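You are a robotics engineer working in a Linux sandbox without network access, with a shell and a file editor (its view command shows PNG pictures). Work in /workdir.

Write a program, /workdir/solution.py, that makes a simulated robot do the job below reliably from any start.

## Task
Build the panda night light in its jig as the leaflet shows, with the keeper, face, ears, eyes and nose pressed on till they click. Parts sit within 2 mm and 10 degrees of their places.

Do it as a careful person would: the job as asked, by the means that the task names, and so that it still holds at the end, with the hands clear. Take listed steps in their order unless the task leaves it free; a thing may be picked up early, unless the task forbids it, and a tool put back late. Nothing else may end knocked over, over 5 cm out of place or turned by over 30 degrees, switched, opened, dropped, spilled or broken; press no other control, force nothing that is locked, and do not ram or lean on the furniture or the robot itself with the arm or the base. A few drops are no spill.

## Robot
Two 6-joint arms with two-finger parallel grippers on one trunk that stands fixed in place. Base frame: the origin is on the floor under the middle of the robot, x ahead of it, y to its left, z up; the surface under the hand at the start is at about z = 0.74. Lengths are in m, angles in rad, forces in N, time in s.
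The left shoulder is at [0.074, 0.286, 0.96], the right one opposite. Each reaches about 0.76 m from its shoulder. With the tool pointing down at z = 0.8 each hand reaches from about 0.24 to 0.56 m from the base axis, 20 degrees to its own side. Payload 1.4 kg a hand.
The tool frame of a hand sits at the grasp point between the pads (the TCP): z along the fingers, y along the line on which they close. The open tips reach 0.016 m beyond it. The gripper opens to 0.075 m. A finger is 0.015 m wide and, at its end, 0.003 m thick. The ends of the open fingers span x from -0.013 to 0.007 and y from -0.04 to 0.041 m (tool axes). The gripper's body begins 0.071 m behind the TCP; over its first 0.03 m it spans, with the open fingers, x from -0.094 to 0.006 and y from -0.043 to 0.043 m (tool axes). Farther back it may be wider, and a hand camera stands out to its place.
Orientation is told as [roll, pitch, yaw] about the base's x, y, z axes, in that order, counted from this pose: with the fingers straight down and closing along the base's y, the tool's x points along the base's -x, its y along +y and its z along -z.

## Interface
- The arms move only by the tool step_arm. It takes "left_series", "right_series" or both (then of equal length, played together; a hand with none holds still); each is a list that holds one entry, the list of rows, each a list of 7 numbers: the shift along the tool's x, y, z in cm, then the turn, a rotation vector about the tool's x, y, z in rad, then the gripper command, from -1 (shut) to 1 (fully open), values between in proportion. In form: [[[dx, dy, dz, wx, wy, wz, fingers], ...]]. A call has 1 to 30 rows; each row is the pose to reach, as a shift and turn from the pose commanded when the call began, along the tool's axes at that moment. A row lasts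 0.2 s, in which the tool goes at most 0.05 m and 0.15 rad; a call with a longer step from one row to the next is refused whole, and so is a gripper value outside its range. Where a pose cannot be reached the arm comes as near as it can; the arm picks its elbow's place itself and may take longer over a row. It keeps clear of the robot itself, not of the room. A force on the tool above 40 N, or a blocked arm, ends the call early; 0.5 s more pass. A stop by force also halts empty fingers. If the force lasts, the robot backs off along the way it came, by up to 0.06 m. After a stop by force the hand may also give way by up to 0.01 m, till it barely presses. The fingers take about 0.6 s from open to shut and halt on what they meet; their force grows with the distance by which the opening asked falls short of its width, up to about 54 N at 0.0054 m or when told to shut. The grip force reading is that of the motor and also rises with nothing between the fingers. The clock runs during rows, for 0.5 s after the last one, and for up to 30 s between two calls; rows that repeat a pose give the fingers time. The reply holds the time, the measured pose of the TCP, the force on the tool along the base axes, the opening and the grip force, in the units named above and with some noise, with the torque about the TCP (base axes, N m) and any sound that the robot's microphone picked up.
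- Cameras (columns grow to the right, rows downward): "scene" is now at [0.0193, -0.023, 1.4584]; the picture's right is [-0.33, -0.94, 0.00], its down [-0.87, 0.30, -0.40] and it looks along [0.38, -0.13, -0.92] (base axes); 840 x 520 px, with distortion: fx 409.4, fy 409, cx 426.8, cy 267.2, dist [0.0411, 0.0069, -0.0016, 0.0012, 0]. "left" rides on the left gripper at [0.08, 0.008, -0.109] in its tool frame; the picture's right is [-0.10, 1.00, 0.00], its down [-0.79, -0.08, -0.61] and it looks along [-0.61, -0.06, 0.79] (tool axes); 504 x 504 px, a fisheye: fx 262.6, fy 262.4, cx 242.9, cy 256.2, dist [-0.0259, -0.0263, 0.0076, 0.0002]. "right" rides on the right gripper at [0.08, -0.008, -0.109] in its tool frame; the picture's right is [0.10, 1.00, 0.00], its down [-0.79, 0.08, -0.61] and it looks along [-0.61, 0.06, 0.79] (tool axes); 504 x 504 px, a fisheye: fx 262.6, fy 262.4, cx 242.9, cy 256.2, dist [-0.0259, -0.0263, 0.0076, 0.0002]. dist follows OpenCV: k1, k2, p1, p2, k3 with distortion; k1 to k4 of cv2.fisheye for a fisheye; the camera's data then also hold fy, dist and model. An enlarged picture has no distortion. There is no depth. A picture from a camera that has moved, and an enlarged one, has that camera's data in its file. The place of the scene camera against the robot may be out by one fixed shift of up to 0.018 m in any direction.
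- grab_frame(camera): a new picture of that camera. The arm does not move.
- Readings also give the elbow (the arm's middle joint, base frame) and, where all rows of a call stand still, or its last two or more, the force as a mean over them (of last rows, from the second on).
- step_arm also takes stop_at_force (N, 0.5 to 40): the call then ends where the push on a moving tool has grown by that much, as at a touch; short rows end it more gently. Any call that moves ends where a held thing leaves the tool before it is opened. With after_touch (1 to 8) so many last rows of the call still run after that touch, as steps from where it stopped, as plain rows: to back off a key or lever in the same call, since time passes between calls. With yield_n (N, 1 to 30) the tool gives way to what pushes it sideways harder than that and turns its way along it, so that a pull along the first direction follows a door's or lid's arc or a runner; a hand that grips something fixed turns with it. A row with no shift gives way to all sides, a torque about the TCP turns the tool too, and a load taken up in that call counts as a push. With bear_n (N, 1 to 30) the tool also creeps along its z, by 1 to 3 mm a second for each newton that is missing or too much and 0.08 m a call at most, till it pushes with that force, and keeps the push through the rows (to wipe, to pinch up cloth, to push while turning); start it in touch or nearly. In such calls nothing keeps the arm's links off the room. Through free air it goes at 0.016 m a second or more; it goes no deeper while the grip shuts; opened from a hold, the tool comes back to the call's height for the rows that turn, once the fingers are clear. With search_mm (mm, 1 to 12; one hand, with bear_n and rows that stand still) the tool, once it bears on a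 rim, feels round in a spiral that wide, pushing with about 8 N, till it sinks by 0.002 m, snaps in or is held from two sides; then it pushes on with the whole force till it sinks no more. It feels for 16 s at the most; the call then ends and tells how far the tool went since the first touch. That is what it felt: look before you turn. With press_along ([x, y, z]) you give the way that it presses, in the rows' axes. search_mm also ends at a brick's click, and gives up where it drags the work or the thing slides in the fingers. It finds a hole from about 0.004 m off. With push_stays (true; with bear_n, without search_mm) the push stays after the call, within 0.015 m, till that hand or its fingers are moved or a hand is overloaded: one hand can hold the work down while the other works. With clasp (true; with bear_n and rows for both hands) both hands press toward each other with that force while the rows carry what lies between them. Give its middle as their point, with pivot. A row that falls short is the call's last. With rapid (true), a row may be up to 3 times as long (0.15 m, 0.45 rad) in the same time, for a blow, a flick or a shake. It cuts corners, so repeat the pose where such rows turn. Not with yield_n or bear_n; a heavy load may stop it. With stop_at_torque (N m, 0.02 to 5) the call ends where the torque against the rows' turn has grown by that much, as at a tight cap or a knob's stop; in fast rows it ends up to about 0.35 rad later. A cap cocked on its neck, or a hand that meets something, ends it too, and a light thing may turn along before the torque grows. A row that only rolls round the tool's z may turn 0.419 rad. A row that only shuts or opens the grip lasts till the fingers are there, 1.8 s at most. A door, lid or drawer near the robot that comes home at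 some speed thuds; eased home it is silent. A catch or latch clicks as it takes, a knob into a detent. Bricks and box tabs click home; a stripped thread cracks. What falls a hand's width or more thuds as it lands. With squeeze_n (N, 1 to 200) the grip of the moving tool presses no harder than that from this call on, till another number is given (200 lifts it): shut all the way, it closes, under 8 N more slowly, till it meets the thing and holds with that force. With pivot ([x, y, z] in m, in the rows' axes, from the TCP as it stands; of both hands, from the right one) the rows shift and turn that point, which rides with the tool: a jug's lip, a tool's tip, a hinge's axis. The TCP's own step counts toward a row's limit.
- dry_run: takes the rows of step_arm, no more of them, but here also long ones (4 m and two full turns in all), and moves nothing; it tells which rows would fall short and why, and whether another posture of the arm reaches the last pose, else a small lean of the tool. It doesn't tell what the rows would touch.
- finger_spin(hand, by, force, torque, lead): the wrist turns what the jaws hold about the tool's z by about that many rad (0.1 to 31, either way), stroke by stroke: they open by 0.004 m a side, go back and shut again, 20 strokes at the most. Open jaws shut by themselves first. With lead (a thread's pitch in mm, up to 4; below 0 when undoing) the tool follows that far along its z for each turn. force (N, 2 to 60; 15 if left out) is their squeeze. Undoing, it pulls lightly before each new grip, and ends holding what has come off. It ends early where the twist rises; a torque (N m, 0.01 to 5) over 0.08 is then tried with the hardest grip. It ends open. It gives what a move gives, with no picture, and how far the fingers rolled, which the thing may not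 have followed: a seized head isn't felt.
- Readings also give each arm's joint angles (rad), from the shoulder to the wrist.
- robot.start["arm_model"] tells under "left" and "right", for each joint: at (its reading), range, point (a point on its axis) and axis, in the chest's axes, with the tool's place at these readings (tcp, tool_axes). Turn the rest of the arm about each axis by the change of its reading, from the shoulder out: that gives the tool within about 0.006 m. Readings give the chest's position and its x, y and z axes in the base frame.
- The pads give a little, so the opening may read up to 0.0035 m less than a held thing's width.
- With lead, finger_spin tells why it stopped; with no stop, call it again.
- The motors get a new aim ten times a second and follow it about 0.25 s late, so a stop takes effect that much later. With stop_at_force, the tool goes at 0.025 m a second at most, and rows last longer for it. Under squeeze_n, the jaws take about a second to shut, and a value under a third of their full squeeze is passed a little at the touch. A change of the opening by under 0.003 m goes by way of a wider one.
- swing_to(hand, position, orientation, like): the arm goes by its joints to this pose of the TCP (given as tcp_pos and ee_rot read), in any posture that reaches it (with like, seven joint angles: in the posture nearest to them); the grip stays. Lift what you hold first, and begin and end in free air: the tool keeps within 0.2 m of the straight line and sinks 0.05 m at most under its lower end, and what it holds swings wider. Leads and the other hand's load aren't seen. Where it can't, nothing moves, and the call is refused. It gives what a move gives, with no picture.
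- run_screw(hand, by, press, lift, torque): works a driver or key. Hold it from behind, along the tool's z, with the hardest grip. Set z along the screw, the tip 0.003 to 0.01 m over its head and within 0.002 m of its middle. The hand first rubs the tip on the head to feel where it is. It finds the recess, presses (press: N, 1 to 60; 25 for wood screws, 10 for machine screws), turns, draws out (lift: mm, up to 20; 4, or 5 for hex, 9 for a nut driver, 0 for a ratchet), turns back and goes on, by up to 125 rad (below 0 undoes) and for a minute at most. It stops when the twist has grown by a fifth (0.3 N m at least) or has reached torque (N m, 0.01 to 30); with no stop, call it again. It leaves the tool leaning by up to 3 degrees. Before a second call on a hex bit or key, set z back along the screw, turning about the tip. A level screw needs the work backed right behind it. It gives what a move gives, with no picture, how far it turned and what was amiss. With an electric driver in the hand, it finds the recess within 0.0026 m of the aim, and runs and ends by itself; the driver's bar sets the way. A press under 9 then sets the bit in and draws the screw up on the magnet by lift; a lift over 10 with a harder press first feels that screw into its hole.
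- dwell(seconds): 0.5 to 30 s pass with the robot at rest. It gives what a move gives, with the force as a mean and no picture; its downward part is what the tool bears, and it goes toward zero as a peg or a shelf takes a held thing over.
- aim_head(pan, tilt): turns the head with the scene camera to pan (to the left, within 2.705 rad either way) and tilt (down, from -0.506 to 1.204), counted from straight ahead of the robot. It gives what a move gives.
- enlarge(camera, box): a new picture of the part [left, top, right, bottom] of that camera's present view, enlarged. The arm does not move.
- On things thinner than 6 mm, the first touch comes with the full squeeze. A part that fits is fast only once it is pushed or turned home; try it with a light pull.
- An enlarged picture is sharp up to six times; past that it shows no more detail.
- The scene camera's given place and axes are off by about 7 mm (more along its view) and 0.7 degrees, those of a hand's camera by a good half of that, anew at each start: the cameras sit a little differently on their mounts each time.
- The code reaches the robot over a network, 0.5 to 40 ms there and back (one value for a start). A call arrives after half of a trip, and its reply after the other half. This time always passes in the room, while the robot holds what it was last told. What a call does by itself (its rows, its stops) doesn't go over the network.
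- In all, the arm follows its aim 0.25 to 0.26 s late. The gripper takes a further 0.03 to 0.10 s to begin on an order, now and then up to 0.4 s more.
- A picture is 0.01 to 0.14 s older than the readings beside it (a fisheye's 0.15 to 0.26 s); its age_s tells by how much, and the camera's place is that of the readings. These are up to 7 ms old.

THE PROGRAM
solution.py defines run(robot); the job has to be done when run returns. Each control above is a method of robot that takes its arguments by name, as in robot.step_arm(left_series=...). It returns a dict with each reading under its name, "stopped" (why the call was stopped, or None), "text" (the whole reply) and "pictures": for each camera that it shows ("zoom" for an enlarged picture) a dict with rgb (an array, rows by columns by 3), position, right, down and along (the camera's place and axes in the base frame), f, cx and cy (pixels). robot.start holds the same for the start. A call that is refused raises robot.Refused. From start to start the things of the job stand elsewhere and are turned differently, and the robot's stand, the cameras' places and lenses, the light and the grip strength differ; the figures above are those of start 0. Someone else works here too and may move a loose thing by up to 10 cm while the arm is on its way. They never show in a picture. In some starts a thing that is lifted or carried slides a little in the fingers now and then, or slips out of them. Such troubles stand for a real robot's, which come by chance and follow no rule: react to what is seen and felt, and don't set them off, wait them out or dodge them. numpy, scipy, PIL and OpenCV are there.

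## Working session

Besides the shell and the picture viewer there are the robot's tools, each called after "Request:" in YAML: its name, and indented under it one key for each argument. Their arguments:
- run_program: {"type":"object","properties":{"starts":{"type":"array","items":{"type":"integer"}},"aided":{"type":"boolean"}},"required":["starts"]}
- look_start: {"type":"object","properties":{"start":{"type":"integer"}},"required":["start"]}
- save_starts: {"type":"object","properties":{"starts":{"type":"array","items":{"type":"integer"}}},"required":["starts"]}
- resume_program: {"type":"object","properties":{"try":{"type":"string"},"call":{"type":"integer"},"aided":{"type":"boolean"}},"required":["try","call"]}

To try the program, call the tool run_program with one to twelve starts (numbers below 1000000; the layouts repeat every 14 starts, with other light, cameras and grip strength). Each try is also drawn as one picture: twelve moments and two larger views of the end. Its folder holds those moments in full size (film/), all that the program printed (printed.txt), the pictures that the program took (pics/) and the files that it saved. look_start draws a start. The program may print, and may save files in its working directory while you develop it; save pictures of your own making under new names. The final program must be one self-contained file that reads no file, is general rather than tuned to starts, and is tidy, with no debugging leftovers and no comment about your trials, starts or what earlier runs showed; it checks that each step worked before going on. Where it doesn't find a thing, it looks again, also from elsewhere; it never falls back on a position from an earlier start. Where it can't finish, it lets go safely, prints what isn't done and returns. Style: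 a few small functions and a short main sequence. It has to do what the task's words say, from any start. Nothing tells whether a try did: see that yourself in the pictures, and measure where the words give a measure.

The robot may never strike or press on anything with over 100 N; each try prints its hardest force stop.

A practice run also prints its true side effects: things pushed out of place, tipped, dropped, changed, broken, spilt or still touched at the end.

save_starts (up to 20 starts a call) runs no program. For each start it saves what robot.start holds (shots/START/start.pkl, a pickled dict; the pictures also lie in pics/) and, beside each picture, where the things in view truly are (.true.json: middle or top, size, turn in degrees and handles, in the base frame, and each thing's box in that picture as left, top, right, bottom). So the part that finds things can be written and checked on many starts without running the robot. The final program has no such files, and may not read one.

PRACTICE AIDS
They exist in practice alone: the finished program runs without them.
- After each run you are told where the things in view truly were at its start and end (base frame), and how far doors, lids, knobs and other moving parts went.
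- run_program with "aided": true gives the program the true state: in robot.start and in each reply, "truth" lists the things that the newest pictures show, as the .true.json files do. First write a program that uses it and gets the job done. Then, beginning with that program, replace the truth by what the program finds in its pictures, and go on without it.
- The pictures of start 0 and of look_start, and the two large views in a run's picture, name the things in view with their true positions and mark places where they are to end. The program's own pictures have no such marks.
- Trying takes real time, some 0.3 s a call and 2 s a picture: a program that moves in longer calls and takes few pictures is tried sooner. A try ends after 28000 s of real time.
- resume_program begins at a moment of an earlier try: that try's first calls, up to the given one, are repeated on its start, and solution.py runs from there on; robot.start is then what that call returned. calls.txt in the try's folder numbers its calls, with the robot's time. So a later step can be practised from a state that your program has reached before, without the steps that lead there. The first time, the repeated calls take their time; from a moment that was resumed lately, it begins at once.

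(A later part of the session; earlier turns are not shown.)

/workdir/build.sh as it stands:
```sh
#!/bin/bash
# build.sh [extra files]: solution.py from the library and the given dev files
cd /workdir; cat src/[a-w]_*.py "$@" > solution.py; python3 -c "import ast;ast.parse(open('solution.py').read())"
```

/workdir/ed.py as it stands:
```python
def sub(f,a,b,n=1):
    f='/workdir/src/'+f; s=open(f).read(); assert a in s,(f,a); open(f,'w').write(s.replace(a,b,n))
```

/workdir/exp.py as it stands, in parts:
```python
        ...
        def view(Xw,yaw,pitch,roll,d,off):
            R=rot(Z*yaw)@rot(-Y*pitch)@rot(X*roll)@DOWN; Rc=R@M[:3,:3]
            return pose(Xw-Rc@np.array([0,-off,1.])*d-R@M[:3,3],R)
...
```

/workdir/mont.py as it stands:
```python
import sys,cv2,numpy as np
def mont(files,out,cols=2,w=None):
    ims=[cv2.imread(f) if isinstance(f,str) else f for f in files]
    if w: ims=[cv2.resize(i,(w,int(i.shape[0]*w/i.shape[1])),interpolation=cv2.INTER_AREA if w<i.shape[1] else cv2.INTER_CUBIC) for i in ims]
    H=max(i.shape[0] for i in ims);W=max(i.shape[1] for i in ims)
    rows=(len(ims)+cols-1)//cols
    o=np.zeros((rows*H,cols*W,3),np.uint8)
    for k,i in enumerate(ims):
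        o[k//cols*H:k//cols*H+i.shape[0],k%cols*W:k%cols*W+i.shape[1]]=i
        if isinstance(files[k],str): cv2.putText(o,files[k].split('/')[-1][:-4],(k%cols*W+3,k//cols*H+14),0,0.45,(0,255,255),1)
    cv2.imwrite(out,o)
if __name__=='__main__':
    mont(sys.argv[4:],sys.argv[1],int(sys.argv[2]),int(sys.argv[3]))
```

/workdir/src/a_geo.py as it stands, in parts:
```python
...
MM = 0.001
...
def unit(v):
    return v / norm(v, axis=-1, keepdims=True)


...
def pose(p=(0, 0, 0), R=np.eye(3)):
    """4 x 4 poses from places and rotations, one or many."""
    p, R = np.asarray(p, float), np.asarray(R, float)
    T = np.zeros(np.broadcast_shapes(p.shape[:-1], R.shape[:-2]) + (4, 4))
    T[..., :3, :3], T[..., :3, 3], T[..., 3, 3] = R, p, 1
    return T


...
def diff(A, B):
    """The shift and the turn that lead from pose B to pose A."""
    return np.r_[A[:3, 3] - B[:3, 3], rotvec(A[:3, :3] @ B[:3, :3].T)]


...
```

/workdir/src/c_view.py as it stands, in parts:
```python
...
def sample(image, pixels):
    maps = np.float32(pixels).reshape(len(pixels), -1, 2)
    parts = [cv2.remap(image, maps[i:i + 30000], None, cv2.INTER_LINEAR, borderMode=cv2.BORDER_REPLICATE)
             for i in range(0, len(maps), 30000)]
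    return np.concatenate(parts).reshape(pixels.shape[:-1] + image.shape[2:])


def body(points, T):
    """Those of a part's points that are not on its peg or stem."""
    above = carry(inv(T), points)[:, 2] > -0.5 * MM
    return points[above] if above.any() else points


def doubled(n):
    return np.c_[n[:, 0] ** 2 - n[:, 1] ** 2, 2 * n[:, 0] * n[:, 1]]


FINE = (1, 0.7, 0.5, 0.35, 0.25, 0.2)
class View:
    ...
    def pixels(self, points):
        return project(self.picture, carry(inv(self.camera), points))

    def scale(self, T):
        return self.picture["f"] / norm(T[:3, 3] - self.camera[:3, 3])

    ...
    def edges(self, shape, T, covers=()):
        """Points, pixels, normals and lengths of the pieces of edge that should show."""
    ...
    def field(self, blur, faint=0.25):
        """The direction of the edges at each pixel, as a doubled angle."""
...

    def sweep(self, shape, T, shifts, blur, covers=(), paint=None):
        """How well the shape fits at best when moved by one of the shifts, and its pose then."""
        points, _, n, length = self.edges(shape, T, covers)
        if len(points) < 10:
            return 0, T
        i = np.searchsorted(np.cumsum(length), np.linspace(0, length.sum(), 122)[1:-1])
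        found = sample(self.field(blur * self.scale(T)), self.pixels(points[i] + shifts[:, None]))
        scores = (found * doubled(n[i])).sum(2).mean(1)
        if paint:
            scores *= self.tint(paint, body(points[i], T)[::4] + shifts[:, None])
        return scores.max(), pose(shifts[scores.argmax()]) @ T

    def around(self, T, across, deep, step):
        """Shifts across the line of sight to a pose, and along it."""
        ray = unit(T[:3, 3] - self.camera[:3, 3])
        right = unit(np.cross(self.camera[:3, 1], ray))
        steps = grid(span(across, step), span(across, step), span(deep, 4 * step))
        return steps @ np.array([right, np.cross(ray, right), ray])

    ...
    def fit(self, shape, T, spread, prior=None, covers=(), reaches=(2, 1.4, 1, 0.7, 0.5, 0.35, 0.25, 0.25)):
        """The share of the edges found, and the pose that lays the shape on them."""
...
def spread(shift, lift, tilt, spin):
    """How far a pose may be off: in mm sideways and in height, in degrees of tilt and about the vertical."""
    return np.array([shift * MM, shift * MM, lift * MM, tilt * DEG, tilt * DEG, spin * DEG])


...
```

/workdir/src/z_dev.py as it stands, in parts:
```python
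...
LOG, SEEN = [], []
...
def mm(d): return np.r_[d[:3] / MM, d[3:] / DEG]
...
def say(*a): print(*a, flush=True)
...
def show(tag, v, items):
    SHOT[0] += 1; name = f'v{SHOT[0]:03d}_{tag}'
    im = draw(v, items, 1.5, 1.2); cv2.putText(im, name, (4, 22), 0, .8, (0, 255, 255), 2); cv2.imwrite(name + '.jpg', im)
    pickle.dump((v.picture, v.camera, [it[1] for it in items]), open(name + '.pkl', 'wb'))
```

```bash
cd /workdir && sed -n 1,240p src/g_job.py
```

```text
# ---------------------------------------------------------------- looking round

LOOKOUTS = [(-150, -20), (60, -30), (-150, -220), (-150, 170), (40, -220), (60, 190), (-60, -90), (-60, 70)]
PUSHES = (14, 18, 22, 25)  # N
PROBES = (0, 0, 0, 1, -1, 0, 2, -2, 0, 1, -1, 3, -3, 0)  # mm along the line of sight, where a picture tells least


def is_seated(kind, part, seat, ray):
    """Whether a part is in its seat; along the line of sight a picture tells less than across it."""
    off = diff(part, seat)
    return (norm(np.cross(off[:3], ray)) < (2.2 if kind.snaps else 1.4) * MM and off[2] < 3.5 * MM
            and norm(off[3:]) * kind.shape.radius < 2.4 * MM)


def miss(kind, part, seat):
    """How far a part's lowest point is from the mouth of its seat."""
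    tip = Z * kind.shape.corners[:, 2].min()
    return carry(part, tip) - carry(seat, tip + Z * kind.entry)


def misjudged(off, ray):
    """The error along the line of sight that makes a touching part seem off the surface."""
    return ray * np.clip(off[2] * ray[2] / (ray[2] ** 2 + 0.07), -3.5 * MM, 3.5 * MM)


class Job:
    def __init__(self, robot):
        self.robot = Listener(robot)
        self.arms = [Arm(self.robot, side) for side in ("left", "right")]
        self.lens = self.eye = self.bench = None

    def prepare(self):
        for arm in self.arms:
            arm.swing(self.home(arm))
        self.find_bench()
        self.survey()
        for arm in self.arms:
            self.calibrate(arm)

    def home(self, arm):
        return arm.chain.inverse(pose((0.2, 0.4 if arm.side == "left" else -0.4, 1.02), DOWN))[0]

    def other(self, arm):
        return self.arms[arm is self.arms[0]]

    def travel(self, arm, q, opening=0.075):
        """Moves an arm clear of things, once the other one is out of its way."""
        self.retire(self.other(arm))
        self.follow(arm, q, opening)

    def follow(self, arm, q, opening):
        way = np.repeat(route(self.bench, arm, q, opening), 2, axis=0)
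        if opening > arm.opening + 5 * MM:
            arm.play(way[:2])
        arm.opening = opening
        arm.play(way, 0.025 if arm.load else 0.04)

    def retire(self, arm):
        if norm(arm.aim - self.home(arm)) > 0.01:
            self.follow(arm, self.home(arm), arm.opening)
            arm.swing(self.home(arm))

    def park(self):
        for arm in self.arms:
            self.retire(arm)

    def scene(self, point, radius):
        picture = enlarge(self.robot, "scene", self.lens, carry(inv(self.eye), point), radius)
        return View(picture, self.eye)

    def find_bench(self):
        """Finds the jig and the leaflet; from here on, the jig sets the frame in which all is placed."""
        for pan in (0, 0.3, -0.3):
            self.robot.aim_head(pan=pan, tilt=0.98)
            self.lens = self.robot.grab_frame(camera="scene")["pictures"]["scene"]
            self.eye = camera_pose(self.lens)
            whole, shifts = View(self.lens, self.eye), grid(span(0.22, 0.004), span(0.28, 0.004), [0])
            T = max((whole.sweep(JIG, pose((0.44, 0, 0.772)) @ turn(Z, a * DEG), shifts, 4 * MM)
                     for a in span(24, 12)), key=lambda s: s[0])[1]
            view = self.scene(T[:3, 3], 0.08)
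            T = view.sweep(JIG, T, view.around(T, 10 * MM, 24 * MM, MM), 2 * MM)[1]
            share, T = view.fit(JIG, T, spread(10, 15, 1, 6), reaches=(3, 3, 2, 2, 1.4, 1, 0.7, 0.5, 0.5))
            if share > 0.5:
                break
        else:
            raise Trouble("the jig is not to be seen")
        jig = pose(T[:3, 3]) @ turn(Z, rotvec(T[:3, :3])[2])
        self.eye = whole.camera = jig @ inv(T) @ self.eye
        shifts = grid(span(0.08, 0.004), span(0.1, 0.005), [0])
        leaflet = max((whole.sweep(LEAFLET, jig @ spot(150, 0, TABLE) @ turn(Z, a * DEG), shifts, 6 * MM)
                       for a in span(12, 2)), key=lambda s: s[0])[1]
        self.bench = Bench(jig, leaflet)
        say('jig', share, mm(diff(T, np.eye(4))))

    def calibrate(self, arm):
        """Finds the fingertips in the hand's camera, then learns the arm's errors from views of the jig."""
        jig, seen, been, good = self.bench.jig, [], [], 0
        for _ in range(11):
            if good:
                q = outlooks(self.bench, arm)
                q = q[cdist(q, been, "seuclidean", V=[0.25, 0.25, 0.25, 1, 1, 3]).min(1).argmax()]
            else:
                q = arm.joints(vantage(self.bench, [arm], carry(jig, Z * 0.01), 0.085, seen)[1])[0]
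            seen, been = seen + [carry(arm.tool(q), arm.mount[:3, 3])], been + [q]
            try:
                self.travel(arm, q)
            except Trouble as trouble:
                say('TROUBLE', trouble)
                self.retire(arm)
                continue
            if not good:
                self.find_fingers(arm)
            view, wide = arm.look(jig[:3, 3], 0.095), 1.2 if good > 2 else 2.5
            shifts = view.around(jig, 14 * MM * wide, 10 * MM * wide, 1.5 * MM)
            T = max((view.sweep(JIG, jig @ turn(Z, a * DEG), shifts, 2.5 * MM) for a in span(2 * wide, 4)),
                    key=lambda s: s[0])[1]
            share, T = view.fit(JIG, T, spread(20, 20, 5, 5), reaches=(4, 3, 3, 2, 2, 1.4, 1, 0.7, 0.5, 0.35, 0.25))
            say('cal', arm.side, round(share, 2), mm(diff(T, jig)))
            if share > 0.52:
                arm.learn(T, jig)
                good += 1
            if good == 7:
                break
        if good < 4:
            raise Trouble(f"the {arm.side} hand's camera does not find the jig")
        q = arm.chain.inverse(pose((0.22, 0, 0.85), DOWN))[0]
        self.bench.place_plate(diff(arm.tool(q), arm.chain.forward(q))[:3])
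        say(arm.error * 1e3, self.bench.plate)

    def find_fingers(self, arm):
        view = View(arm.look(carry(arm.tool(), Z * 0.008), 0.058).picture, arm.mount)
        tips, T = fingers(arm.gap, FINGER[:5]), np.eye(4)
        T = view.sweep(tips, T, view.around(T, 11 * MM, 12 * MM, 0.6 * MM), 0.8 * MM)[1]
        share, T = view.fit(tips, T, spread(5, 5, 0.01, 0.01), reaches=(1, 0.7, 0.5, 0.35, 0.25))
        say('fingers', share, T[:3, 3] / MM); show('fingers', view, [(tips, T)])
        if share > 0.5:
            arm.mount = pose(-T[:3, 3]) @ arm.mount

    def survey(self):
        """Clears the view and lists the loose parts that the head's camera sees."""
        self.park()
        self.bench.loose = []
        return self.sightings(self.scene(carry(self.bench.jig, np.array([-10, -20, MAT]) * MM), 0.21))

    def scan(self, place):
        """Lists more loose parts, which a hand's camera sees round a place."""
        point = carry(self.bench.jig, np.array([*place, MAT]) * MM)
        arm, T = vantage(self.bench, self.arms, point, 0.11, slant=25)
        self.travel(arm, arm.joints(T)[0])
        view = arm.look(point, 0.17)
        show('scan', view, [(JIG, self.bench.jig)])
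        return self.sightings(view)

    def sightings(self, view):
        """Notes the parts in a view that are not known yet; returns them as (paint, place, area)."""
        bench, found = self.bench, []
        for paint, point, area in sorted(bench.blobs(view), key=lambda b: b[2]):
            local = carry(inv(bench.jig), point) / MM
            if any(beside(p, local) < 3 for p in bench.loose):
                continue
            if paint == "pink" and area < 60:
                if not bench.has(FACES):
                    match, T = bench.identify(view, FACES, point, 0.032)
                    if match > 0.45:
                        found.append(("white", carry(T, FACE.middle), FACES.area))
                        bench.loose.append(bench.prism(FACES, T))
            elif area > 25:
                top = (bench.ground(point)[0] - bench.jig[2, 3]) / MM + {"gold": 9, "green": 12}.get(paint, 17)
                found.append((paint, point, area))
                if beside(FITTINGS[2], local) > 0:
                    bench.loose.append((*local[:2], *[np.sqrt(area / np.pi)] * 3, top, 0))
        say('seen', *[f"{p}{(carry(inv(bench.jig), q)[:2] / MM).round().astype(int).tolist()}{a:.0f}" for p, q, a in found])
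        return found

    def watch(self, point, radius, seen=(), slant=48):
        """A close view of a place from one of the hands."""
        arm, T = vantage(self.bench, self.arms, point, 0.028 + radius * 0.6, seen, slant)
        self.travel(arm, arm.joints(T)[0])
        return arm.look(point, radius)

    def inspect(self, kind, point):
        """The pose of a part of this kind near a point, or None if there is none."""
        seen, best = [], (0.58, None)
        for _ in range(3):
            view = self.watch(point, kind.shape.radius + 0.022, seen)
            seen.append(view.camera[:3, 3])
            alike = [EARS, EYES] if kind.paint == "black" else [kind]
            match, T, winner = max(((*self.bench.identify(view, k, point, 0.014), k) for k in alike), key=lambda f: f[0])
            say('inspect', winner.name, round(match, 2), (inv(self.bench.jig) @ T)[:3, 3] / MM, 'tilt', round(np.arccos(T[2, 2] * .99999) / DEG)); show('inspect', view, [(winner.shape, T, self.bench.covers())])
            if match > best[0]:
                best = match, T if winner is kind else None
            if match > 0.7 or match < 0.2 * len(seen):
                break
        return best[1]

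    def find(self, kind):
        """Looks for a part with the head's camera, then with the hands' cameras from all round."""
        for place in [None, *LOOKOUTS]:
            found = [s for s in (self.scan(place) if place else self.survey()) if s[0] == kind.paint]
            for _, point, _ in sorted(found, key=lambda s: abs(np.log(s[2] / kind.area))):
                T = self.inspect(kind, point)
                if T is not None:
                    return T
        raise Trouble(f"the {kind.name} is not to be found")

    # ------------------------------------------------------------ handling

    def opening(self, hand, width, skip, plays=(16, 12, 9, 7, 5, 3.5)):
        """The gap that leaves the fingers most room between a part and what stands round it."""
        gaps = np.minimum(width + np.array(plays) * MM, 0.075)
        clear = self.bench.clearance(hand_at(np.array([hand] * len(gaps)), gaps), BALLS[:, 3], skip).min(1)
        return gaps[np.argmax(np.minimum(clear, (gaps - width) / 2 / MM))]

    def arrive(self, arm, hand, above, opening=0):
        """Brings a hand to rest above a pose, ready to come down on it."""
        arm.prepare(hand)
        self.travel(arm, arm.joints(lifted(hand, above + STROKE))[0], opening)
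        arm.hover(lifted(hand, above), 1.2 * MM)

    def confirm(self, kind, move):
        """Looks again at a part from just above it; returns its pose as the hand's camera has it now."""
        covers, T = self.bench.covers(), move.part
        view = move.arm.look(carry(T, kind.shape.middle), kind.shape.radius + 0.016)
        near = view.sweep(kind.shape, T, view.around(T, 7 * MM, 3 * MM, 0.7 * MM), MM, covers, kind.paint)[1]
        now = view.fit(kind.shape, near, spread(2.5, 1.6, 1.5, 4), T, covers, FINE)[1]
        match = view.match(kind, now, covers)
        say('  pick', round(match, 2), mm(diff(now, T)), move.arm.opening); show('pick', view, [(kind.shape, now, covers)])
        if match < 0.42 or norm(diff(now, T)[3:]) > 12 * DEG:
            raise Trouble(f"the {kind.name} is not where it was")
        return now

    def pick(self, kind, move):
        arm, hand = move.arm, move.hand
        above = carry(move.part, kind.shape.corners)[:, 2].max() - carry(hand, Z * 0.016)[2] + 7 * MM
        self.arrive(arm, hand, above, self.opening(hand, move.width, carry(move.part, kind.shape.middle)))
        now = self.confirm(kind, move)
        hand = now @ inv(move.part) @ hand
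        left = arm.descend(hand, free=False)[:3] @ hand[:3, :3]
        say('  left', left / MM)
        if (abs(left) > np.array([3, 3.5, 2.8]) * MM).any():
```

```bash
cd /workdir && sed -n 241,470p src/g_job.py; cat src/y_main.py src/z_dev.py src/x_run.py; cat t28.py; cat l2.sh
```

```text
            arm.rise(above)
            raise Trouble(f"the fingers do not get round the {kind.name}")
        held = inv(hand) @ now
        held[[0, 2], 3] = (inv(arm.tool()) @ now)[[0, 2], 3]
        arm.relax()
        arm.grip(0, squeeze_n=45)
        arm.load = kind, held
        arm.rise(0.025)
        say('  gap', arm.gap, move.width, arm.reply[arm.side + '_gripper_force'])
        self.check_grip(move)

    def check_grip(self, move):
        if not -4 * MM < move.arm.gap - move.width < 2 * MM:
            raise Trouble("the part is not firmly between the fingers")

    def grasped(self, arm, view, free):
        """Notes how the held part lies in the fingers; after a carry, it may have slid or turned there."""
        kind, held = arm.load
        close = View(view.picture, arm.mount, [(fingers(arm.gap + MM, FINGER), np.eye(4))])
        give = np.array([0.8 * MM, 0.5 * MM, 0.8 * MM, 0.7 * DEG, (3 if free else 1.5) * DEG, 0.7 * DEG])
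        best, middle = close.fit(kind.shape, held, give, reaches=FINE)[1], pose(carry(held, kind.shape.middle))
        match = close.match(kind, best)
        for pitch in (0, 8, -8, 16, -16) * free:
            if match < (0.52 if pitch else 0.72):
                T = middle @ turn(Y, pitch * DEG) @ inv(middle) @ held
                shifts = close.around(T, 6.5 * MM, 0, 0.3 * MM)
                T = close.sweep(kind.shape, T, shifts[abs(shifts[:, 1]) < MM], 0.6 * MM, paint=kind.paint)[1]
                T = close.fit(kind.shape, T, give, reaches=FINE)[1]
                if close.match(kind, T) > max(0.5, match + 0.1):
                    best, match = T, close.match(kind, T)
        say('  held', round(match, 2), mm(diff(best, held)))
        arm.load = kind, best
        if free and match < 0.42:
            show('askew', view, [(kind.shape, arm.tool() @ arm.load[1])])
            raise Trouble(f"the {kind.name} is askew in the fingers")

    def seat_in(self, view, seat, covers):
        """Where a view shows the seat of a part."""
        jig, closed = self.bench.jig, self.bench.has(FACES)
        covers = [*covers, *((kind.shape, T) for kind, T in self.bench.built if kind.round or not closed)]
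        coarse, fine = (HEAD, HEAD) if closed else (JIG, SHELL)
        T = view.sweep(coarse, jig, view.around(jig, 7 * MM, 3 * MM, 0.7 * MM), 1.2 * MM, covers)[1]
        share, T = view.fit(coarse, T, spread(3, 3, 2.5 if closed else 1, 1.5), covers=covers)
        share2, T = view.fit(fine, T, spread(1, 0.5, 0.3, 1), covers=covers, reaches=FINE)
        SEEN[:] = [(fine, T, covers)], [share, share2]
        if share < 0.3:
            show('lost', view, SEEN[0]); say('  lost', share, share2)
            raise Trouble("the work is not to be seen in the jig")
        return T @ inv(jig) @ seat

    def sight(self, kind, move, free=False):
        """Looks at the held part over the work: its pose, its seat, and the way to the camera."""
        arm = move.arm
        self.check_grip(move)
        view = arm.look((move.end[:3, 3] + carry(self.bench.jig, Z * 0.02)) / 2, 0.06 if kind is FACES else 0.05)
        self.grasped(arm, view, free)
        part = arm.tool() @ arm.load[1]
        seat = self.seat_in(view, move.end, [(kind.shape, part)])
        say('  sight', np.array(SEEN[1]), 'seat', mm(diff(seat, move.end)), 'part', mm(diff(part, seat))); show('sight', view, [(kind.shape, part)] + SEEN[0])
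        return part, seat, unit(view.camera[:3, 3] - part[:3, 3])

    def entry(self, kind, move):
        """The pose of the hand at which the held part is about to enter its seat."""
        return pose(Z * kind.entry) @ self.sight(kind, move, free=True)[1] @ inv(move.arm.load[1])

    def feel(self, kind, move):
        """Touches the held part's peg down on the face; returns by how much the camera misjudges its distance."""
        arm, inward = move.arm, (self.bench.jig - move.end)[:3, 3]
        move = move._replace(end=pose(inward * [0.5, 0.4, 0] + Z * 0.016) @ move.end)
        self.arrive(arm, pose(Z * kind.entry) @ move.end @ inv(arm.load[1]), 0.007)
        arm.descend(self.entry(kind, move), free=False, beyond=6 * MM)
        arm.relax()
        part, seat, ray = self.sight(kind, move)
        arm.rise(0.012)
        return misjudged(miss(kind, part, seat), ray)

    def insert(self, kind, move):
        """Sets the held part into its seat; after a miss, what the touch showed corrects the aim.
        An ear's tab tips under a push, so an ear is aimed better first and is only slipped in."""
        arm = move.arm
        shift = felt = self.feel(kind, move) if kind is EARS else np.zeros(3)
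        self.arrive(arm, pose(shift + Z * kind.entry) @ move.end @ inv(arm.load[1]), 0.007)
        for k, probe in enumerate(PROBES):
            if k % 4 == 0:
                entry = self.entry(kind, move)
            probe = unit(entry[:3, :3] @ (arm.mount - arm.load[1])[:3, 3]) * [1, 1, 0] * probe * MM
            hand = pose(shift + probe) @ entry
            arm.descend(hand, free=False, beyond=4.5 * MM if kind is EARS else min(kind.entry + 4 * MM, 13 * MM))
            depth = (hand - arm.tool())[2, 3]
            if kind is BLADES and depth > 2.6 * MM:
                arm.slide(pose(-Z * (kind.entry + 3 * MM)) @ hand)
            if kind.push and (kind is not BLADES or depth > 2.6 * MM):
                arm.press(kind.push + k / 2)
            arm.relax()
            say('  PECK', k, 'depth %.1f %.1f' % (depth / MM, (hand - arm.tool())[2, 3] / MM), 'shift', shift / MM)
            if self.robot.clicks:
                return
            part, seat, ray = self.sight(kind, move)
            if is_seated(kind, pose(-felt) @ part, seat, ray):
                return arm.press(*PUSHES * (kind in (KEEPERS, FACES)))
            off = miss(kind, part, seat)
            if off[2] > -4 * MM:
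                bias = misjudged(off, ray)
                shift = (shift - (off - bias - probe) * (0.8 if k == 0 else 0.55)) * [1, 1, 0] + Z * bias[2]
            arm.rise(0.008 - off[2])
            if norm(shift[:2]) > 7 * MM:
                break
            if k % 4 == 3:
                arm.hover(pose(shift + Z * 0.007) @ entry, MM)
        raise Trouble(f"the {kind.name} does not go in")

    def seat(self, kind, move):
        """Brings the held part to its seat and lets go of it there."""
        self.insert(kind, move)
        self.release(move.arm)

    def thumb(self, kind, seat):
        """Presses a part home with the fingertips."""
        arm, hand, gap = plan_press(self.bench, self.arms, kind, seat)
        self.arrive(arm, hand, 0.012, gap)
        view = arm.look((seat[:3, 3] + carry(self.bench.jig, Z * 0.02)) / 2, 0.05)
        there = self.seat_in(view, seat, [(kind.shape, seat)])
        say('  thumb', arm.side, hand[:3, 2], mm(diff(there, seat))); show('thumb', view, [(kind.shape, there)] + SEEN[0])
        hand = pose((there - seat)[:3, 3]) @ hand
        left = arm.descend(hand, free=False, beyond=4 * MM)
        say('  left', left[:3] / MM)
        arm.press(10, *PUSHES, lever=(there - hand)[:3, 3] * [0.3, 0.3, 0])
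        show('pressed', arm.look((seat[:3, 3] + carry(self.bench.jig, Z * 0.02)) / 2, 0.05), [(kind.shape, there)] + SEEN[0])
        arm.rise(0.025)

    def sits(self, kind, seat):
        """Whether a hand's camera shows a part in its seat."""
        view = self.watch(carry(seat, Z * 0.008), 0.05, slant=33)
        there = self.seat_in(view, seat, [(kind.shape, seat)])
        covers = [(HOLLOW_JIG, there @ inv(seat) @ self.bench.jig)]
        near = view.sweep(kind.shape, there, view.around(there, 4 * MM, 0, 0.5 * MM), 0.8 * MM, covers, kind.paint)[1]
        T = view.fit(kind.shape, near, spread(2, 2, 3, 3), there, covers, FINE)[1]
        say('  sits', round(view.match(kind, T, covers), 2), mm(diff(T, there))); show('sits', view, [(kind.shape, T, covers)] + SEEN[0])
        return view.match(kind, T, covers) > 0.45 and is_seated(kind, T, there, unit(view.camera[:3, 3] - T[:3, 3]))

    def is_home(self, kind, move):
        """Whether a part has clicked or, if it is one that does not, lies in its seat."""
        for _ in range(3):
            if self.robot.clicks:
                return True
            if not self.sits(kind, move.end):
                return False
            if not kind.snaps:
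                return True
            self.thumb(kind, move.end)
        return bool(self.robot.clicks)

    def drag(self, kind, move):
        """Draws a part over the bench with the shut fingers on its top."""
        arm = move.arm
        self.arrive(arm, move.hand, 0.012)
        hand = pose((self.confirm(kind, move) - move.part)[:3, 3]) @ move.hand
        arm.descend(hand, free=False, beyond=0.005)
        goal = (arm.tool() + move.end - move.part)[:3, 3]
        for gain in (1.1, 1.6, 2):
            left = (goal - arm.tool()[:3, 3]) * [1, 1, 0]
            if norm(left) > 4 * MM:
                arm.slide(pose(left * gain) @ arm.tool(), 0.003, force=4)
                say('  dragged', mm(diff(arm.tool(), hand))[:3], mm(diff(move.end, move.part))[:3], arm.reply[arm.side + '_contact_force'])
        arm.relax()
        arm.rise(0.025)

    def release(self, arm):
        arm.relax()
        kind, held = arm.load
        arm.grip(self.opening(arm.tool(), arm.gap + MM, carry(arm.tool() @ held, kind.shape.middle), (6, 4.5, 3)))
        arm.load = None
        arm.rise(0.025)

    def set_down(self, arm, end):
        hand = end @ inv(arm.load[1])
        self.arrive(arm, hand, 0.007)
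        arm.descend(lifted(hand, -0.001), free=False)
        self.release(arm)

    def recover(self):
        """After a trouble: takes both hands back, which makes their aim sure again, and lays down what they hold."""
        for arm in self.arms:
            if arm.load and (self.robot.clicks or arm.gap < MM):
                self.release(arm)
            elif arm.load:
                arm.rise(0.025)
            self.retire(arm)
            if arm.load:
                self.set_down(arm, plan_drop(self.bench, arm))

    def perform(self, kind, move):
        """Makes one move; returns where the part lies then, if that is on the bench."""
        if move.way == "drag":
            self.drag(kind, move)
        else:
            self.pick(kind, move)
            if move.way == "seat":
                return self.seat(kind, move)
            self.set_down(move.arm, move.end)
        return self.inspect(kind, carry(move.end, kind.shape.middle))

    def install(self, kind, place):
        """Brings a part to its seat, by way of the mat where it has to be turned upright."""
        seat, T, move, failed, troubled, self.robot.clicks = self.bench.jig @ place, None, None, [], False, 0
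        for _ in range(12):
            try:
                if troubled:
                    self.recover()
                troubled = False
                if move and move.way == "seat" and self.is_home(kind, move):
                    say('DONE', kind.name, self.robot.clicks, move.arm.reply['time'])
                    return self.bench.built.append((kind, seat))
                move = plan_move(self.bench, self.arms, kind, self.find(kind) if T is None else T, seat, failed)
                say('PLAN', kind.name, round(move.cost, 1), move.arm.side, move.way, 'lean', np.arccos(-.99999 * np.array([move.hand[2, 2], (move.end @ inv(move.part) @ move.hand)[2, 2]])) / DEG, 'grip', (inv(move.hand) @ move.part)[:3, 3] / MM, move.width, 'endtilt', round(np.arccos(move.end[2, 2] * .99999) / DEG), 't', move.arm.reply['time'])
                T = self.perform(kind, move)
            except Trouble as trouble:
                say('TROUBLE', trouble)
                T, failed, troubled = None, failed + [move.hand if move else np.eye(4)], True
            if len(failed) > 3: break
        raise Trouble(f"the {kind.name} is not in")
def run(robot):
    job = Job(robot)
    for kind, place in STEPS:
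        job.install(kind, place)
import pickle, time, traceback
np.set_printoptions(precision=2, suppress=True, linewidth=200)
LOG, SEEN = [], []
def slim(r): return {a: b for a, b in r.items() if a not in ("pictures", "truth", "arm_model")}
def mm(d): return np.r_[d[:3] / MM, d[3:] / DEG]
def draw(v, items, z=2, gain=1):
    im = cv2.resize(np.clip(v.image[..., ::-1] * float(gain), 0, 255).astype(np.uint8), None, fx=z, fy=z, interpolation=cv2.INTER_CUBIC)
    for k, it in enumerate(items):
        for p in v.edges(*it)[1]: cv2.circle(im, tuple(int(x) for x in ((p + .5) * z - .5) * 16), 16, [(0, 0, 255), (0, 255, 0), (255, 0, 255), (255, 255, 0)][k % 4], -1, cv2.LINE_AA, 4)
    return im

class TimeUp(BaseException): pass
CAP = 1900
def say(*a): print(*a, flush=True)
def TRACE(arm):
    r = arm.reply
    if r['time'] > CAP: raise TimeUp()
    for line in r['text'].split('\n'):
        if not line.startswith(('time', 'left_', 'right_', 'chest', 'head', 'truth')) and line.strip() and 'joints allow' not in line and 'so far' not in line and r['time'] > 0: say('   text', r['time'], line[:150])
SHOT = [0]
def show(tag, v, items):
    SHOT[0] += 1; name = f'v{SHOT[0]:03d}_{tag}'
    im = draw(v, items, 1.5, 1.2); cv2.putText(im, name, (4, 22), 0, .8, (0, 255, 255), 2); cv2.imwrite(name + '.jpg', im)
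    pickle.dump((v.picture, v.camera, [it[1] for it in items]), open(name + '.pkl', 'wb'))
import sys, os
def keep(job, k):
    arms = [{a: v for a, v in vars(arm).items() if a in ('mount', 'told_mount', 'error', 'doubt', 'drag', 'aim', 'opening', 'lens')} for arm in job.arms]
    b = job.bench
    pickle.dump(dict(arms=arms, lens=job.lens, eye=job.eye, jig=b.jig, leaflet=b.leaflet, plate=b.plate, time=max(a.reply['time'] for a in job.arms)), open(f'state{k}.pkl', 'wb'))
def restore(job, f, k):
    s = pickle.load(open(f, 'rb')); job.lens, job.eye = s['lens'], s['eye']
    job.bench = Bench(s['jig'], s['leaflet']); job.bench.plate = s['plate']
    job.bench.built = [(kind, s['jig'] @ place) for kind, place in STEPS[:k]]
    for arm, d in zip(job.arms, s['arms']): vars(arm).update(d)
class Tap:
    def __init__(self, robot): self.robot, self.start, self.Refused, self.file = robot, robot.start, robot.Refused, open('tap.pkl', 'wb')
    def __getattr__(self, name):
        def call(**a):
            r = getattr(self.robot, name)(**a); pickle.dump((name, a, slim(r), r.get('truth')), self.file); self.file.flush(); return r
        return call
def run(robot):
    out = sys.stdout; sys.stdout = open('log.txt', 'w'); bad = []
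    try:
        job = Job(Tap(robot))
        job.prepare()
        for k, (kind, place) in enumerate(STEPS):
            keep(job, k)
            try:
                job.install(kind, place)
            except Trouble as t:
                say('GAVE UP', t); bad.append(kind.name); job.recover()
                if kind is FACES or len(bad) > 1: break
        job.park()
    except (Exception, TimeUp):
        traceback.print_exc(file=sys.stdout); print(traceback.format_exc()[-200:], file=out)
    print('not in:', bad, file=out)
from t25 import *
import re
for run in sorted(glob.glob('runs/028_*')):
    run=run[5:]; fs=sorted(glob.glob(f'runs/{run}/v*_pick.pkl')); fi=sorted(glob.glob(f'runs/{run}/v*_inspect.pkl')); out=[]; k=0; n=0
    for l in open(f'runs/{run}/log.txt'):
        if l.startswith(('DONE','GAVE')): k+=1
        if l.startswith('  pick'):
            f=fs[n]; n+=1
            if n>12: break
            B,arms=state(run,k); kind=STEPS[k][0]; pic,cam,(now0,)=pickle.load(open(f,'rb'))
            v=[float(x) for x in re.findall(r'-?\d+\.?\d*',l)]; T=nudge(now0,-np.r_[np.array(v[1:4])*MM,np.array(v[4:7])*DEG])
            a=min(arms,key=lambda a:norm(a.tool(a.chain.inverse(camera_pose(pic)@inv(a.told_mount))[0])@a.mount-cam))
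            view=View(pic,cam,[(fingers(v[7],FINGER),cam@inv(a.mount))]); covers=B.covers()
            near = view.sweep(kind.shape, T, view.around(T, 7 * MM, 3 * MM, 0.7 * MM), MM, covers, kind.paint)[1]
            now = view.fit(kind.shape, near, spread(2.5, 1.6, 1.5, 4), T, covers, FINE)[1]
            out.append(f'{kind.name[:3]} {v[0]}>{view.match(kind,now,covers):.2f}'+(' d%.1f'%(norm((now-now0)[:3,3])/MM))*int(norm((now-now0)[:3,3])>.5*MM))
    print(run,*out,sep=' | ')
#!/bin/bash
# l2.sh RUN [drop]: one line per plan
./lg.sh $1 "${2:-^seen\|^  held\|^  gap\|^  sight}" | sed 's/ grip \[[^]]*\]//; s/^ pick \([0-9.]*\) \[\([^ ]* [^ ]* [^ ]*\)[^]]*\]/pick \1 [\2]/; s/^ sits \([0-9.]*\) \[\([^ ]* [^ ]* [^ ]*\)[^]]*\]/sits \1 [\2]/; s/\(press [0-9.]*\) z .*/\1/; s/text [0-9.]* heard: //; s/ shift \[0. 0. 0.\]//' | cut -c1-110 | tr '\n' ';' | sed 's/;PLAN/\nPLAN/g; s/lean //g; s/endtilt //g; s/; */;/g; s/;==/\n==/g'; echo
```

```bash
cd /workdir && cat t25.py; python3 mont.py m.png 2 800 runs/028_start38/v008_*.jpg runs/028_start38/v009_pick.jpg; grep -n "pick\|PLAN\|inspect" runs/028_start38/log.txt | head -20
```

```text
from t8 import *
def state(run,k):
    s=pickle.load(open(f'runs/{run}/state{k}.pkl','rb'))
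    class R: start=pickle.load(open(f'shots/0/start.pkl','rb'))
    arms=[Arm(R,side) for side in('left','right')]
    for arm,d in zip(arms,s['arms']): vars(arm).update(d)
    B=Bench(s['jig'],s['leaflet']); B.plate=s['plate']; B.built=[(kind,s['jig']@place) for kind,place in STEPS[:k]]
    return B,arms
if __name__=='__main__':
  B,arms=state('028_start40',9)
  for f in sorted(glob.glob('runs/028_start40/v0[78]*.pkl'))[3:12]:
    pic,cam,Ts=pickle.load(open(f,'rb'))
    a=min(arms,key=lambda a:abs(a.lens['f']-0)*0+norm(a.tool(a.chain.inverse(camera_pose(pic)@inv(a.told_mount))[0])@a.mount-cam))
    H=cam@inv(a.mount); L=inv(B.jig)@H
    balls=limb_at(a,H[None],.02); cl=np.array([B.clearance(balls[:,[i]],RADII[[i]],None,60)[0] for i in range(len(RADII))])
    hd=(apart(FACE_PRISMS[0],carry(inv(B.jig),balls[0])/MM)-RADII); i=hd.argmin()
    print(f[-16:-4],a.side,L[:3,3]/MM,'z',L[:3,2],'x',L[:3,0],'head',hd.min().round(),i-len(RADII))
31:inspect blade 0.77 [ 6.18 95.42 -1.  ] tilt 0
32:PLAN blade 1.4 left seat lean [0.27 0.26] grip [-1.  0. 19.] 0.01 endtilt 0 t 165.5
33:  pick 0.49 [ 2.08 -1.53  0.46 -0.01  1.01 -0.96] 0.026000000000000002
87:inspect blade 0.79 [  7.06 136.24  -0.79] tilt 0
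88:PLAN blade 1.9 left seat lean [7.46 7.5 ] grip [-0.48 -0.   18.97] 0.0058 endtilt 0 t 462.8
89:  pick 0.82 [-1.2  -1.28 -0.32  0.07  0.3  -0.4 ] 0.012799999999999999
125:inspect blade 0.9 [ 12.26 200.52 -16.43] tilt 97
129:inspect blade 0.9 [ 14.21 193.56 -16.38] tilt 97
133:inspect blade 0.89 [ -0.09 183.73 -17.34] tilt 97
136:inspect blade 0.89 [ -1.8  181.66 -17.67] tilt 88
139:inspect blade 0.91 [  0.26 182.28 -16.99] tilt 97
142:inspect blade 0.89 [  0.93 183.13 -17.28] tilt 97
```

View /workdir/m.png

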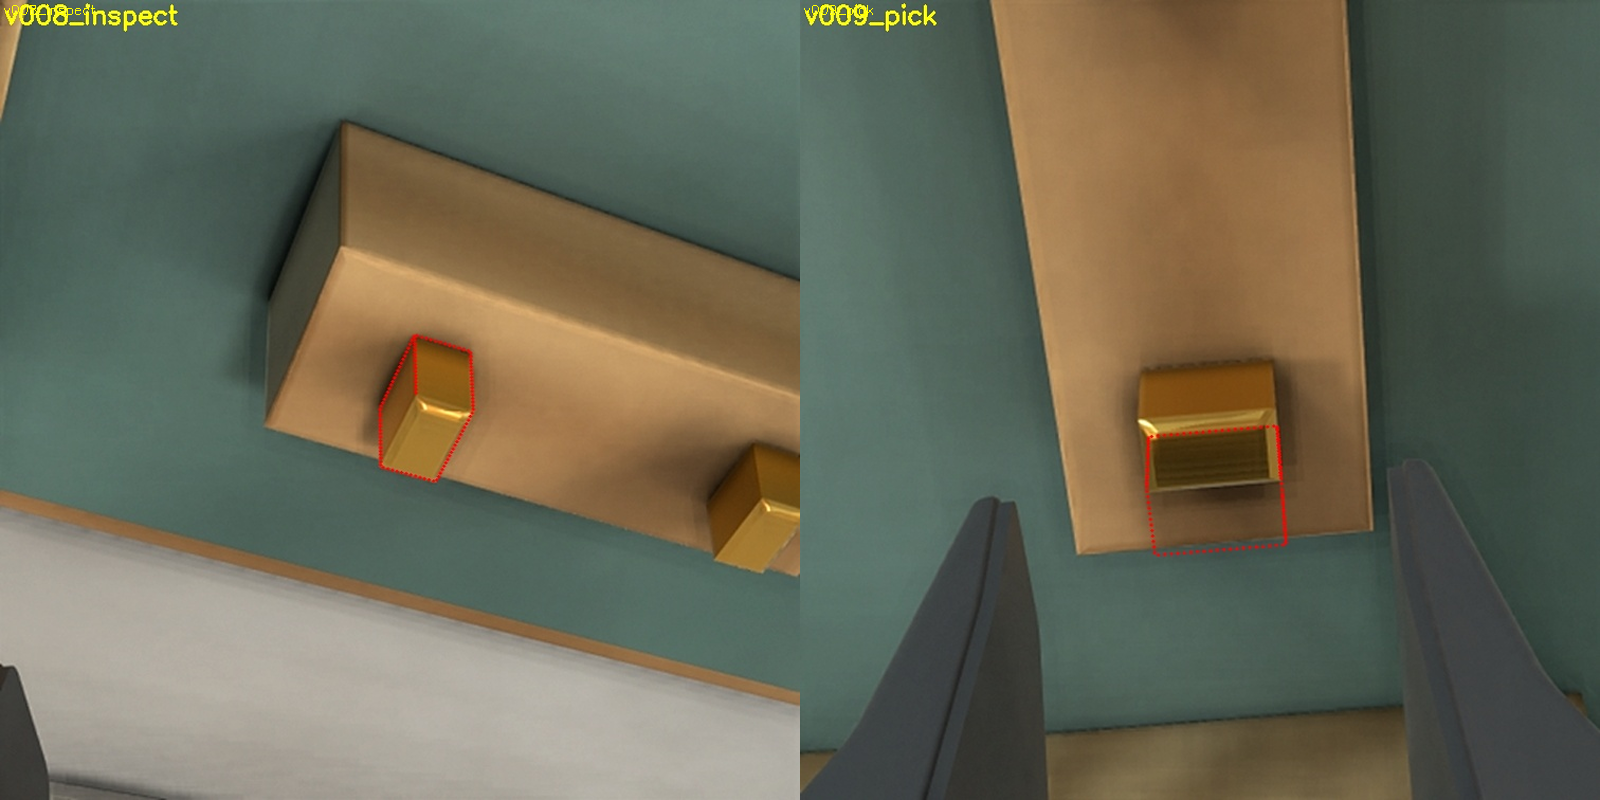

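```bash
cd /workdir && cat > /tmp/e.py <<'EOF'
from ed import sub
sub('src/c_view.py','''    def sweep(self, shape, T, shifts, blur, covers=(), paint=None):
        """How well the shape fits at best when moved by one of the shifts, and its pose then."""
        points, _, n, length = self.edges(shape, T, covers)
        if len(points) < 10:
            return 0, T
        i = np.searchsorted(np.cumsum(length), np.linspace(0, length.sum(), 122)[1:-1])
        found = sample(self.field(blur * self.scale(T)), self.pixels(points[i] + shifts[:, None]))
        scores = (found * doubled(n[i])).sum(2).mean(1)
        if paint:
            scores *= self.tint(paint, body(points[i], T)[::4] + shifts[:, None])
        return scores.max(), pose(shifts[scores.argmax()]) @ T
''','''    def scores(self, shape, T, shifts, blur, covers=(), paint=None):
        """How well the shape fits when moved by each of the shifts."""
        points, _, n, length = self.edges(shape, T, covers)
        if len(points) < 10:
            return np.zeros(len(shifts))
        i = np.searchsorted(np.cumsum(length), np.linspace(0, length.sum(), 122)[1:-1])
        found = sample(self.field(blur * self.scale(T)), self.pixels(points[i] + shifts[:, None]))
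        tint = self.tint(paint, body(points[i], T)[::4] + shifts[:, None]) if paint else 1
        return (found * doubled(n[i])).sum(2).mean(1) * tint

    def sweep(self, shape, T, shifts, *options):
        """How well the shape fits at best when moved by one of the shifts, and its pose then."""
        scores = self.scores(shape, T, shifts, *options)
        return scores.max(), pose(shifts[scores.argmax()]) @ T

    def locate(self, kind, T, shifts, give, covers=()):
        """How well a part near a pose matches, and where it is: the best of a few likely places."""
        scores, fits = self.scores(kind.shape, T, shifts, 0.8 * MM, covers, kind.paint), []
        ray = unit(T[:3, 3] - self.camera[:3, 3])
        for _ in range(3):
            shift = shifts[scores.argmax()]
            found = self.fit(kind.shape, pose(shift) @ T, give, T, covers, FINE)[1]
            fits.append((self.match(kind, found, covers), found))
            scores[norm(np.cross(shifts - shift, ray), axis=1) < 2 * MM] = -1
        return max(fits, key=lambda fit: fit[0])
''')
sub('src/g_job.py','''        near = view.sweep(kind.shape, T, view.around(T, 7 * MM, 3 * MM, 0.7 * MM), MM, covers, kind.paint)[1]
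        now = view.fit(kind.shape, near, spread(2.5, 1.6, 1.5, 4), T, covers, FINE)[1]
        match = view.match(kind, now, covers)
''','''        match, now = view.locate(kind, T, view.around(T, 7 * MM, 3 * MM, 0.7 * MM), spread(2.5, 1.6, 1.5, 4), covers)
''')
sub('src/g_job.py','''        near = view.sweep(kind.shape, there, view.around(there, 4 * MM, 0, 0.5 * MM), 0.8 * MM, covers, kind.paint)[1]
        T = view.fit(kind.shape, near, spread(2, 2, 3, 3), there, covers, FINE)[1]
        say('  sits', round(view.match(kind, T, covers), 2), mm(diff(T, there))); show('sits', view, [(kind.shape, T, covers)] + SEEN[0])
        return view.match(kind, T, covers) > 0.45 and is_seated''','''        match, T = view.locate(kind, there, view.around(there, 4 * MM, 0, 0.5 * MM), spread(2, 2, 3, 3), covers)
        say('  sits', round(match, 2), mm(diff(T, there))); show('sits', view, [(kind.shape, T, covers)] + SEEN[0])
        return match > 0.45 and is_seated''')
sub('t28.py','''            near = view.sweep(kind.shape, T, view.around(T, 7 * MM, 3 * MM, 0.7 * MM), MM, covers, kind.paint)[1]
            now = view.fit(kind.shape, near, spread(2.5, 1.6, 1.5, 4), T, covers, FINE)[1]
''','''            _, now = view.locate(kind, T, view.around(T, 7 * MM, 3 * MM, 0.7 * MM), spread(2.5, 1.6, 1.5, 4), covers)
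''')
EOF
PYTHONPATH=. python3 /tmp/e.py && ./build.sh src/z_dev.py src/x_run.py && time python3 t28.py; nproc
```

```text
2Traceback (most recent call last):
  File "/tmp/e.py", line 2, in <module>
    sub('src/c_view.py','''    def sweep(self, shape, T, shifts, blur, covers=(), paint=None):
    ~~~^^^^^^^^^^^^^^^^^^^^^^^^^^^^^^^^^^^^^^^^^^^^^^^^^^^^^^^^^^^^^^^^^^^^^^^^^^^^^^^^^^^^^^^
            """How well the shape fits at best when moved by one of the shifts, and its pose then."""
            ^^^^^^^^^^^^^^^^^^^^^^^^^^^^^^^^^^^^^^^^^^^^^^^^^^^^^^^^^^^^^^^^^^^^^^^^^^^^^^^^^^^^^^^^^
    ...<33 lines>...
            return max(fits, key=lambda fit: fit[0])
            ^^^^^^^^^^^^^^^^^^^^^^^^^^^^^^^^^^^^^^^^
    ''')
    ^^^^
  File "/workdir/ed.py", line 2, in sub
    f='/workdir/src/'+f; s=open(f).read(); assert a in s,(f,a); open(f,'w').write(s.replace(a,b,n))
                           ~~~~^^^
FileNotFoundError: [Errno 2] No such file or directory: '/workdir/src/src/c_view.py'
```

```bash
cd /workdir && sed -i "s#sub('src/#sub('#; s#sub('t28.py'#sub('../t28.py'#" /tmp/e.py && PYTHONPATH=. python3 /tmp/e.py && ./build.sh src/z_dev.py src/x_run.py && time python3 t28.py; nproc
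```

```text
028_start22 | bla 0.83>0.83 | bla 0.84>0.77 d0.5 | kee 0.87>0.87 | cir 1.0>1.00 | fac 1.03>1.03 | ear 0.95>0.91 d0.6 | ear 0.87>0.88 | eye 1.05>1.05 | eye 1.02>1.02 | nos 0.44>0.44 | nos 0.79>0.79 | nos 0.78>0.78
028_start38 | bla 0.49>0.81 d5.6 | bla 0.82>0.82
028_start40 | bla 0.66>0.70 d2.3 | bla 0.69>0.68 | kee 0.97>0.97 | kee 1.02>1.02 | cir 0.99>0.99 | fac 0.95>0.95 | fac 1.03>1.03 | ear 0.81>0.81 | ear 0.87>0.87 | eye 1.03>1.03 | eye 0.89>0.89 | nos 0.83>0.83
028_start44 | bla 0.84>0.84 | bla 0.81>0.81 | kee 0.18>0.91 | kee 0.79>0.80 d1.9 | cir 1.01>1.01 | fac 0.98>0.98 | ear 0.83>0.83 | ear 0.94>0.94 | eye 1.02>1.02 | eye 0.95>0.95 | eye 1.06>1.06 | nos 0.96>0.96
028_start46 | bla 0.74>0.74 | bla 0.77>0.77 | kee 0.91>0.91 | cir 0.98>0.98 | fac 0.93>0.93 | ear 0.89>0.89 | ear 0.84>0.84 | eye 1.12>1.12 | eye 0.78>0.78 | eye 0.98>0.93 | eye 0.96>0.96 | nos 0.81>0.81
2
real	0m15.369s
user	0m14.852s
sys	0m0.544s
```

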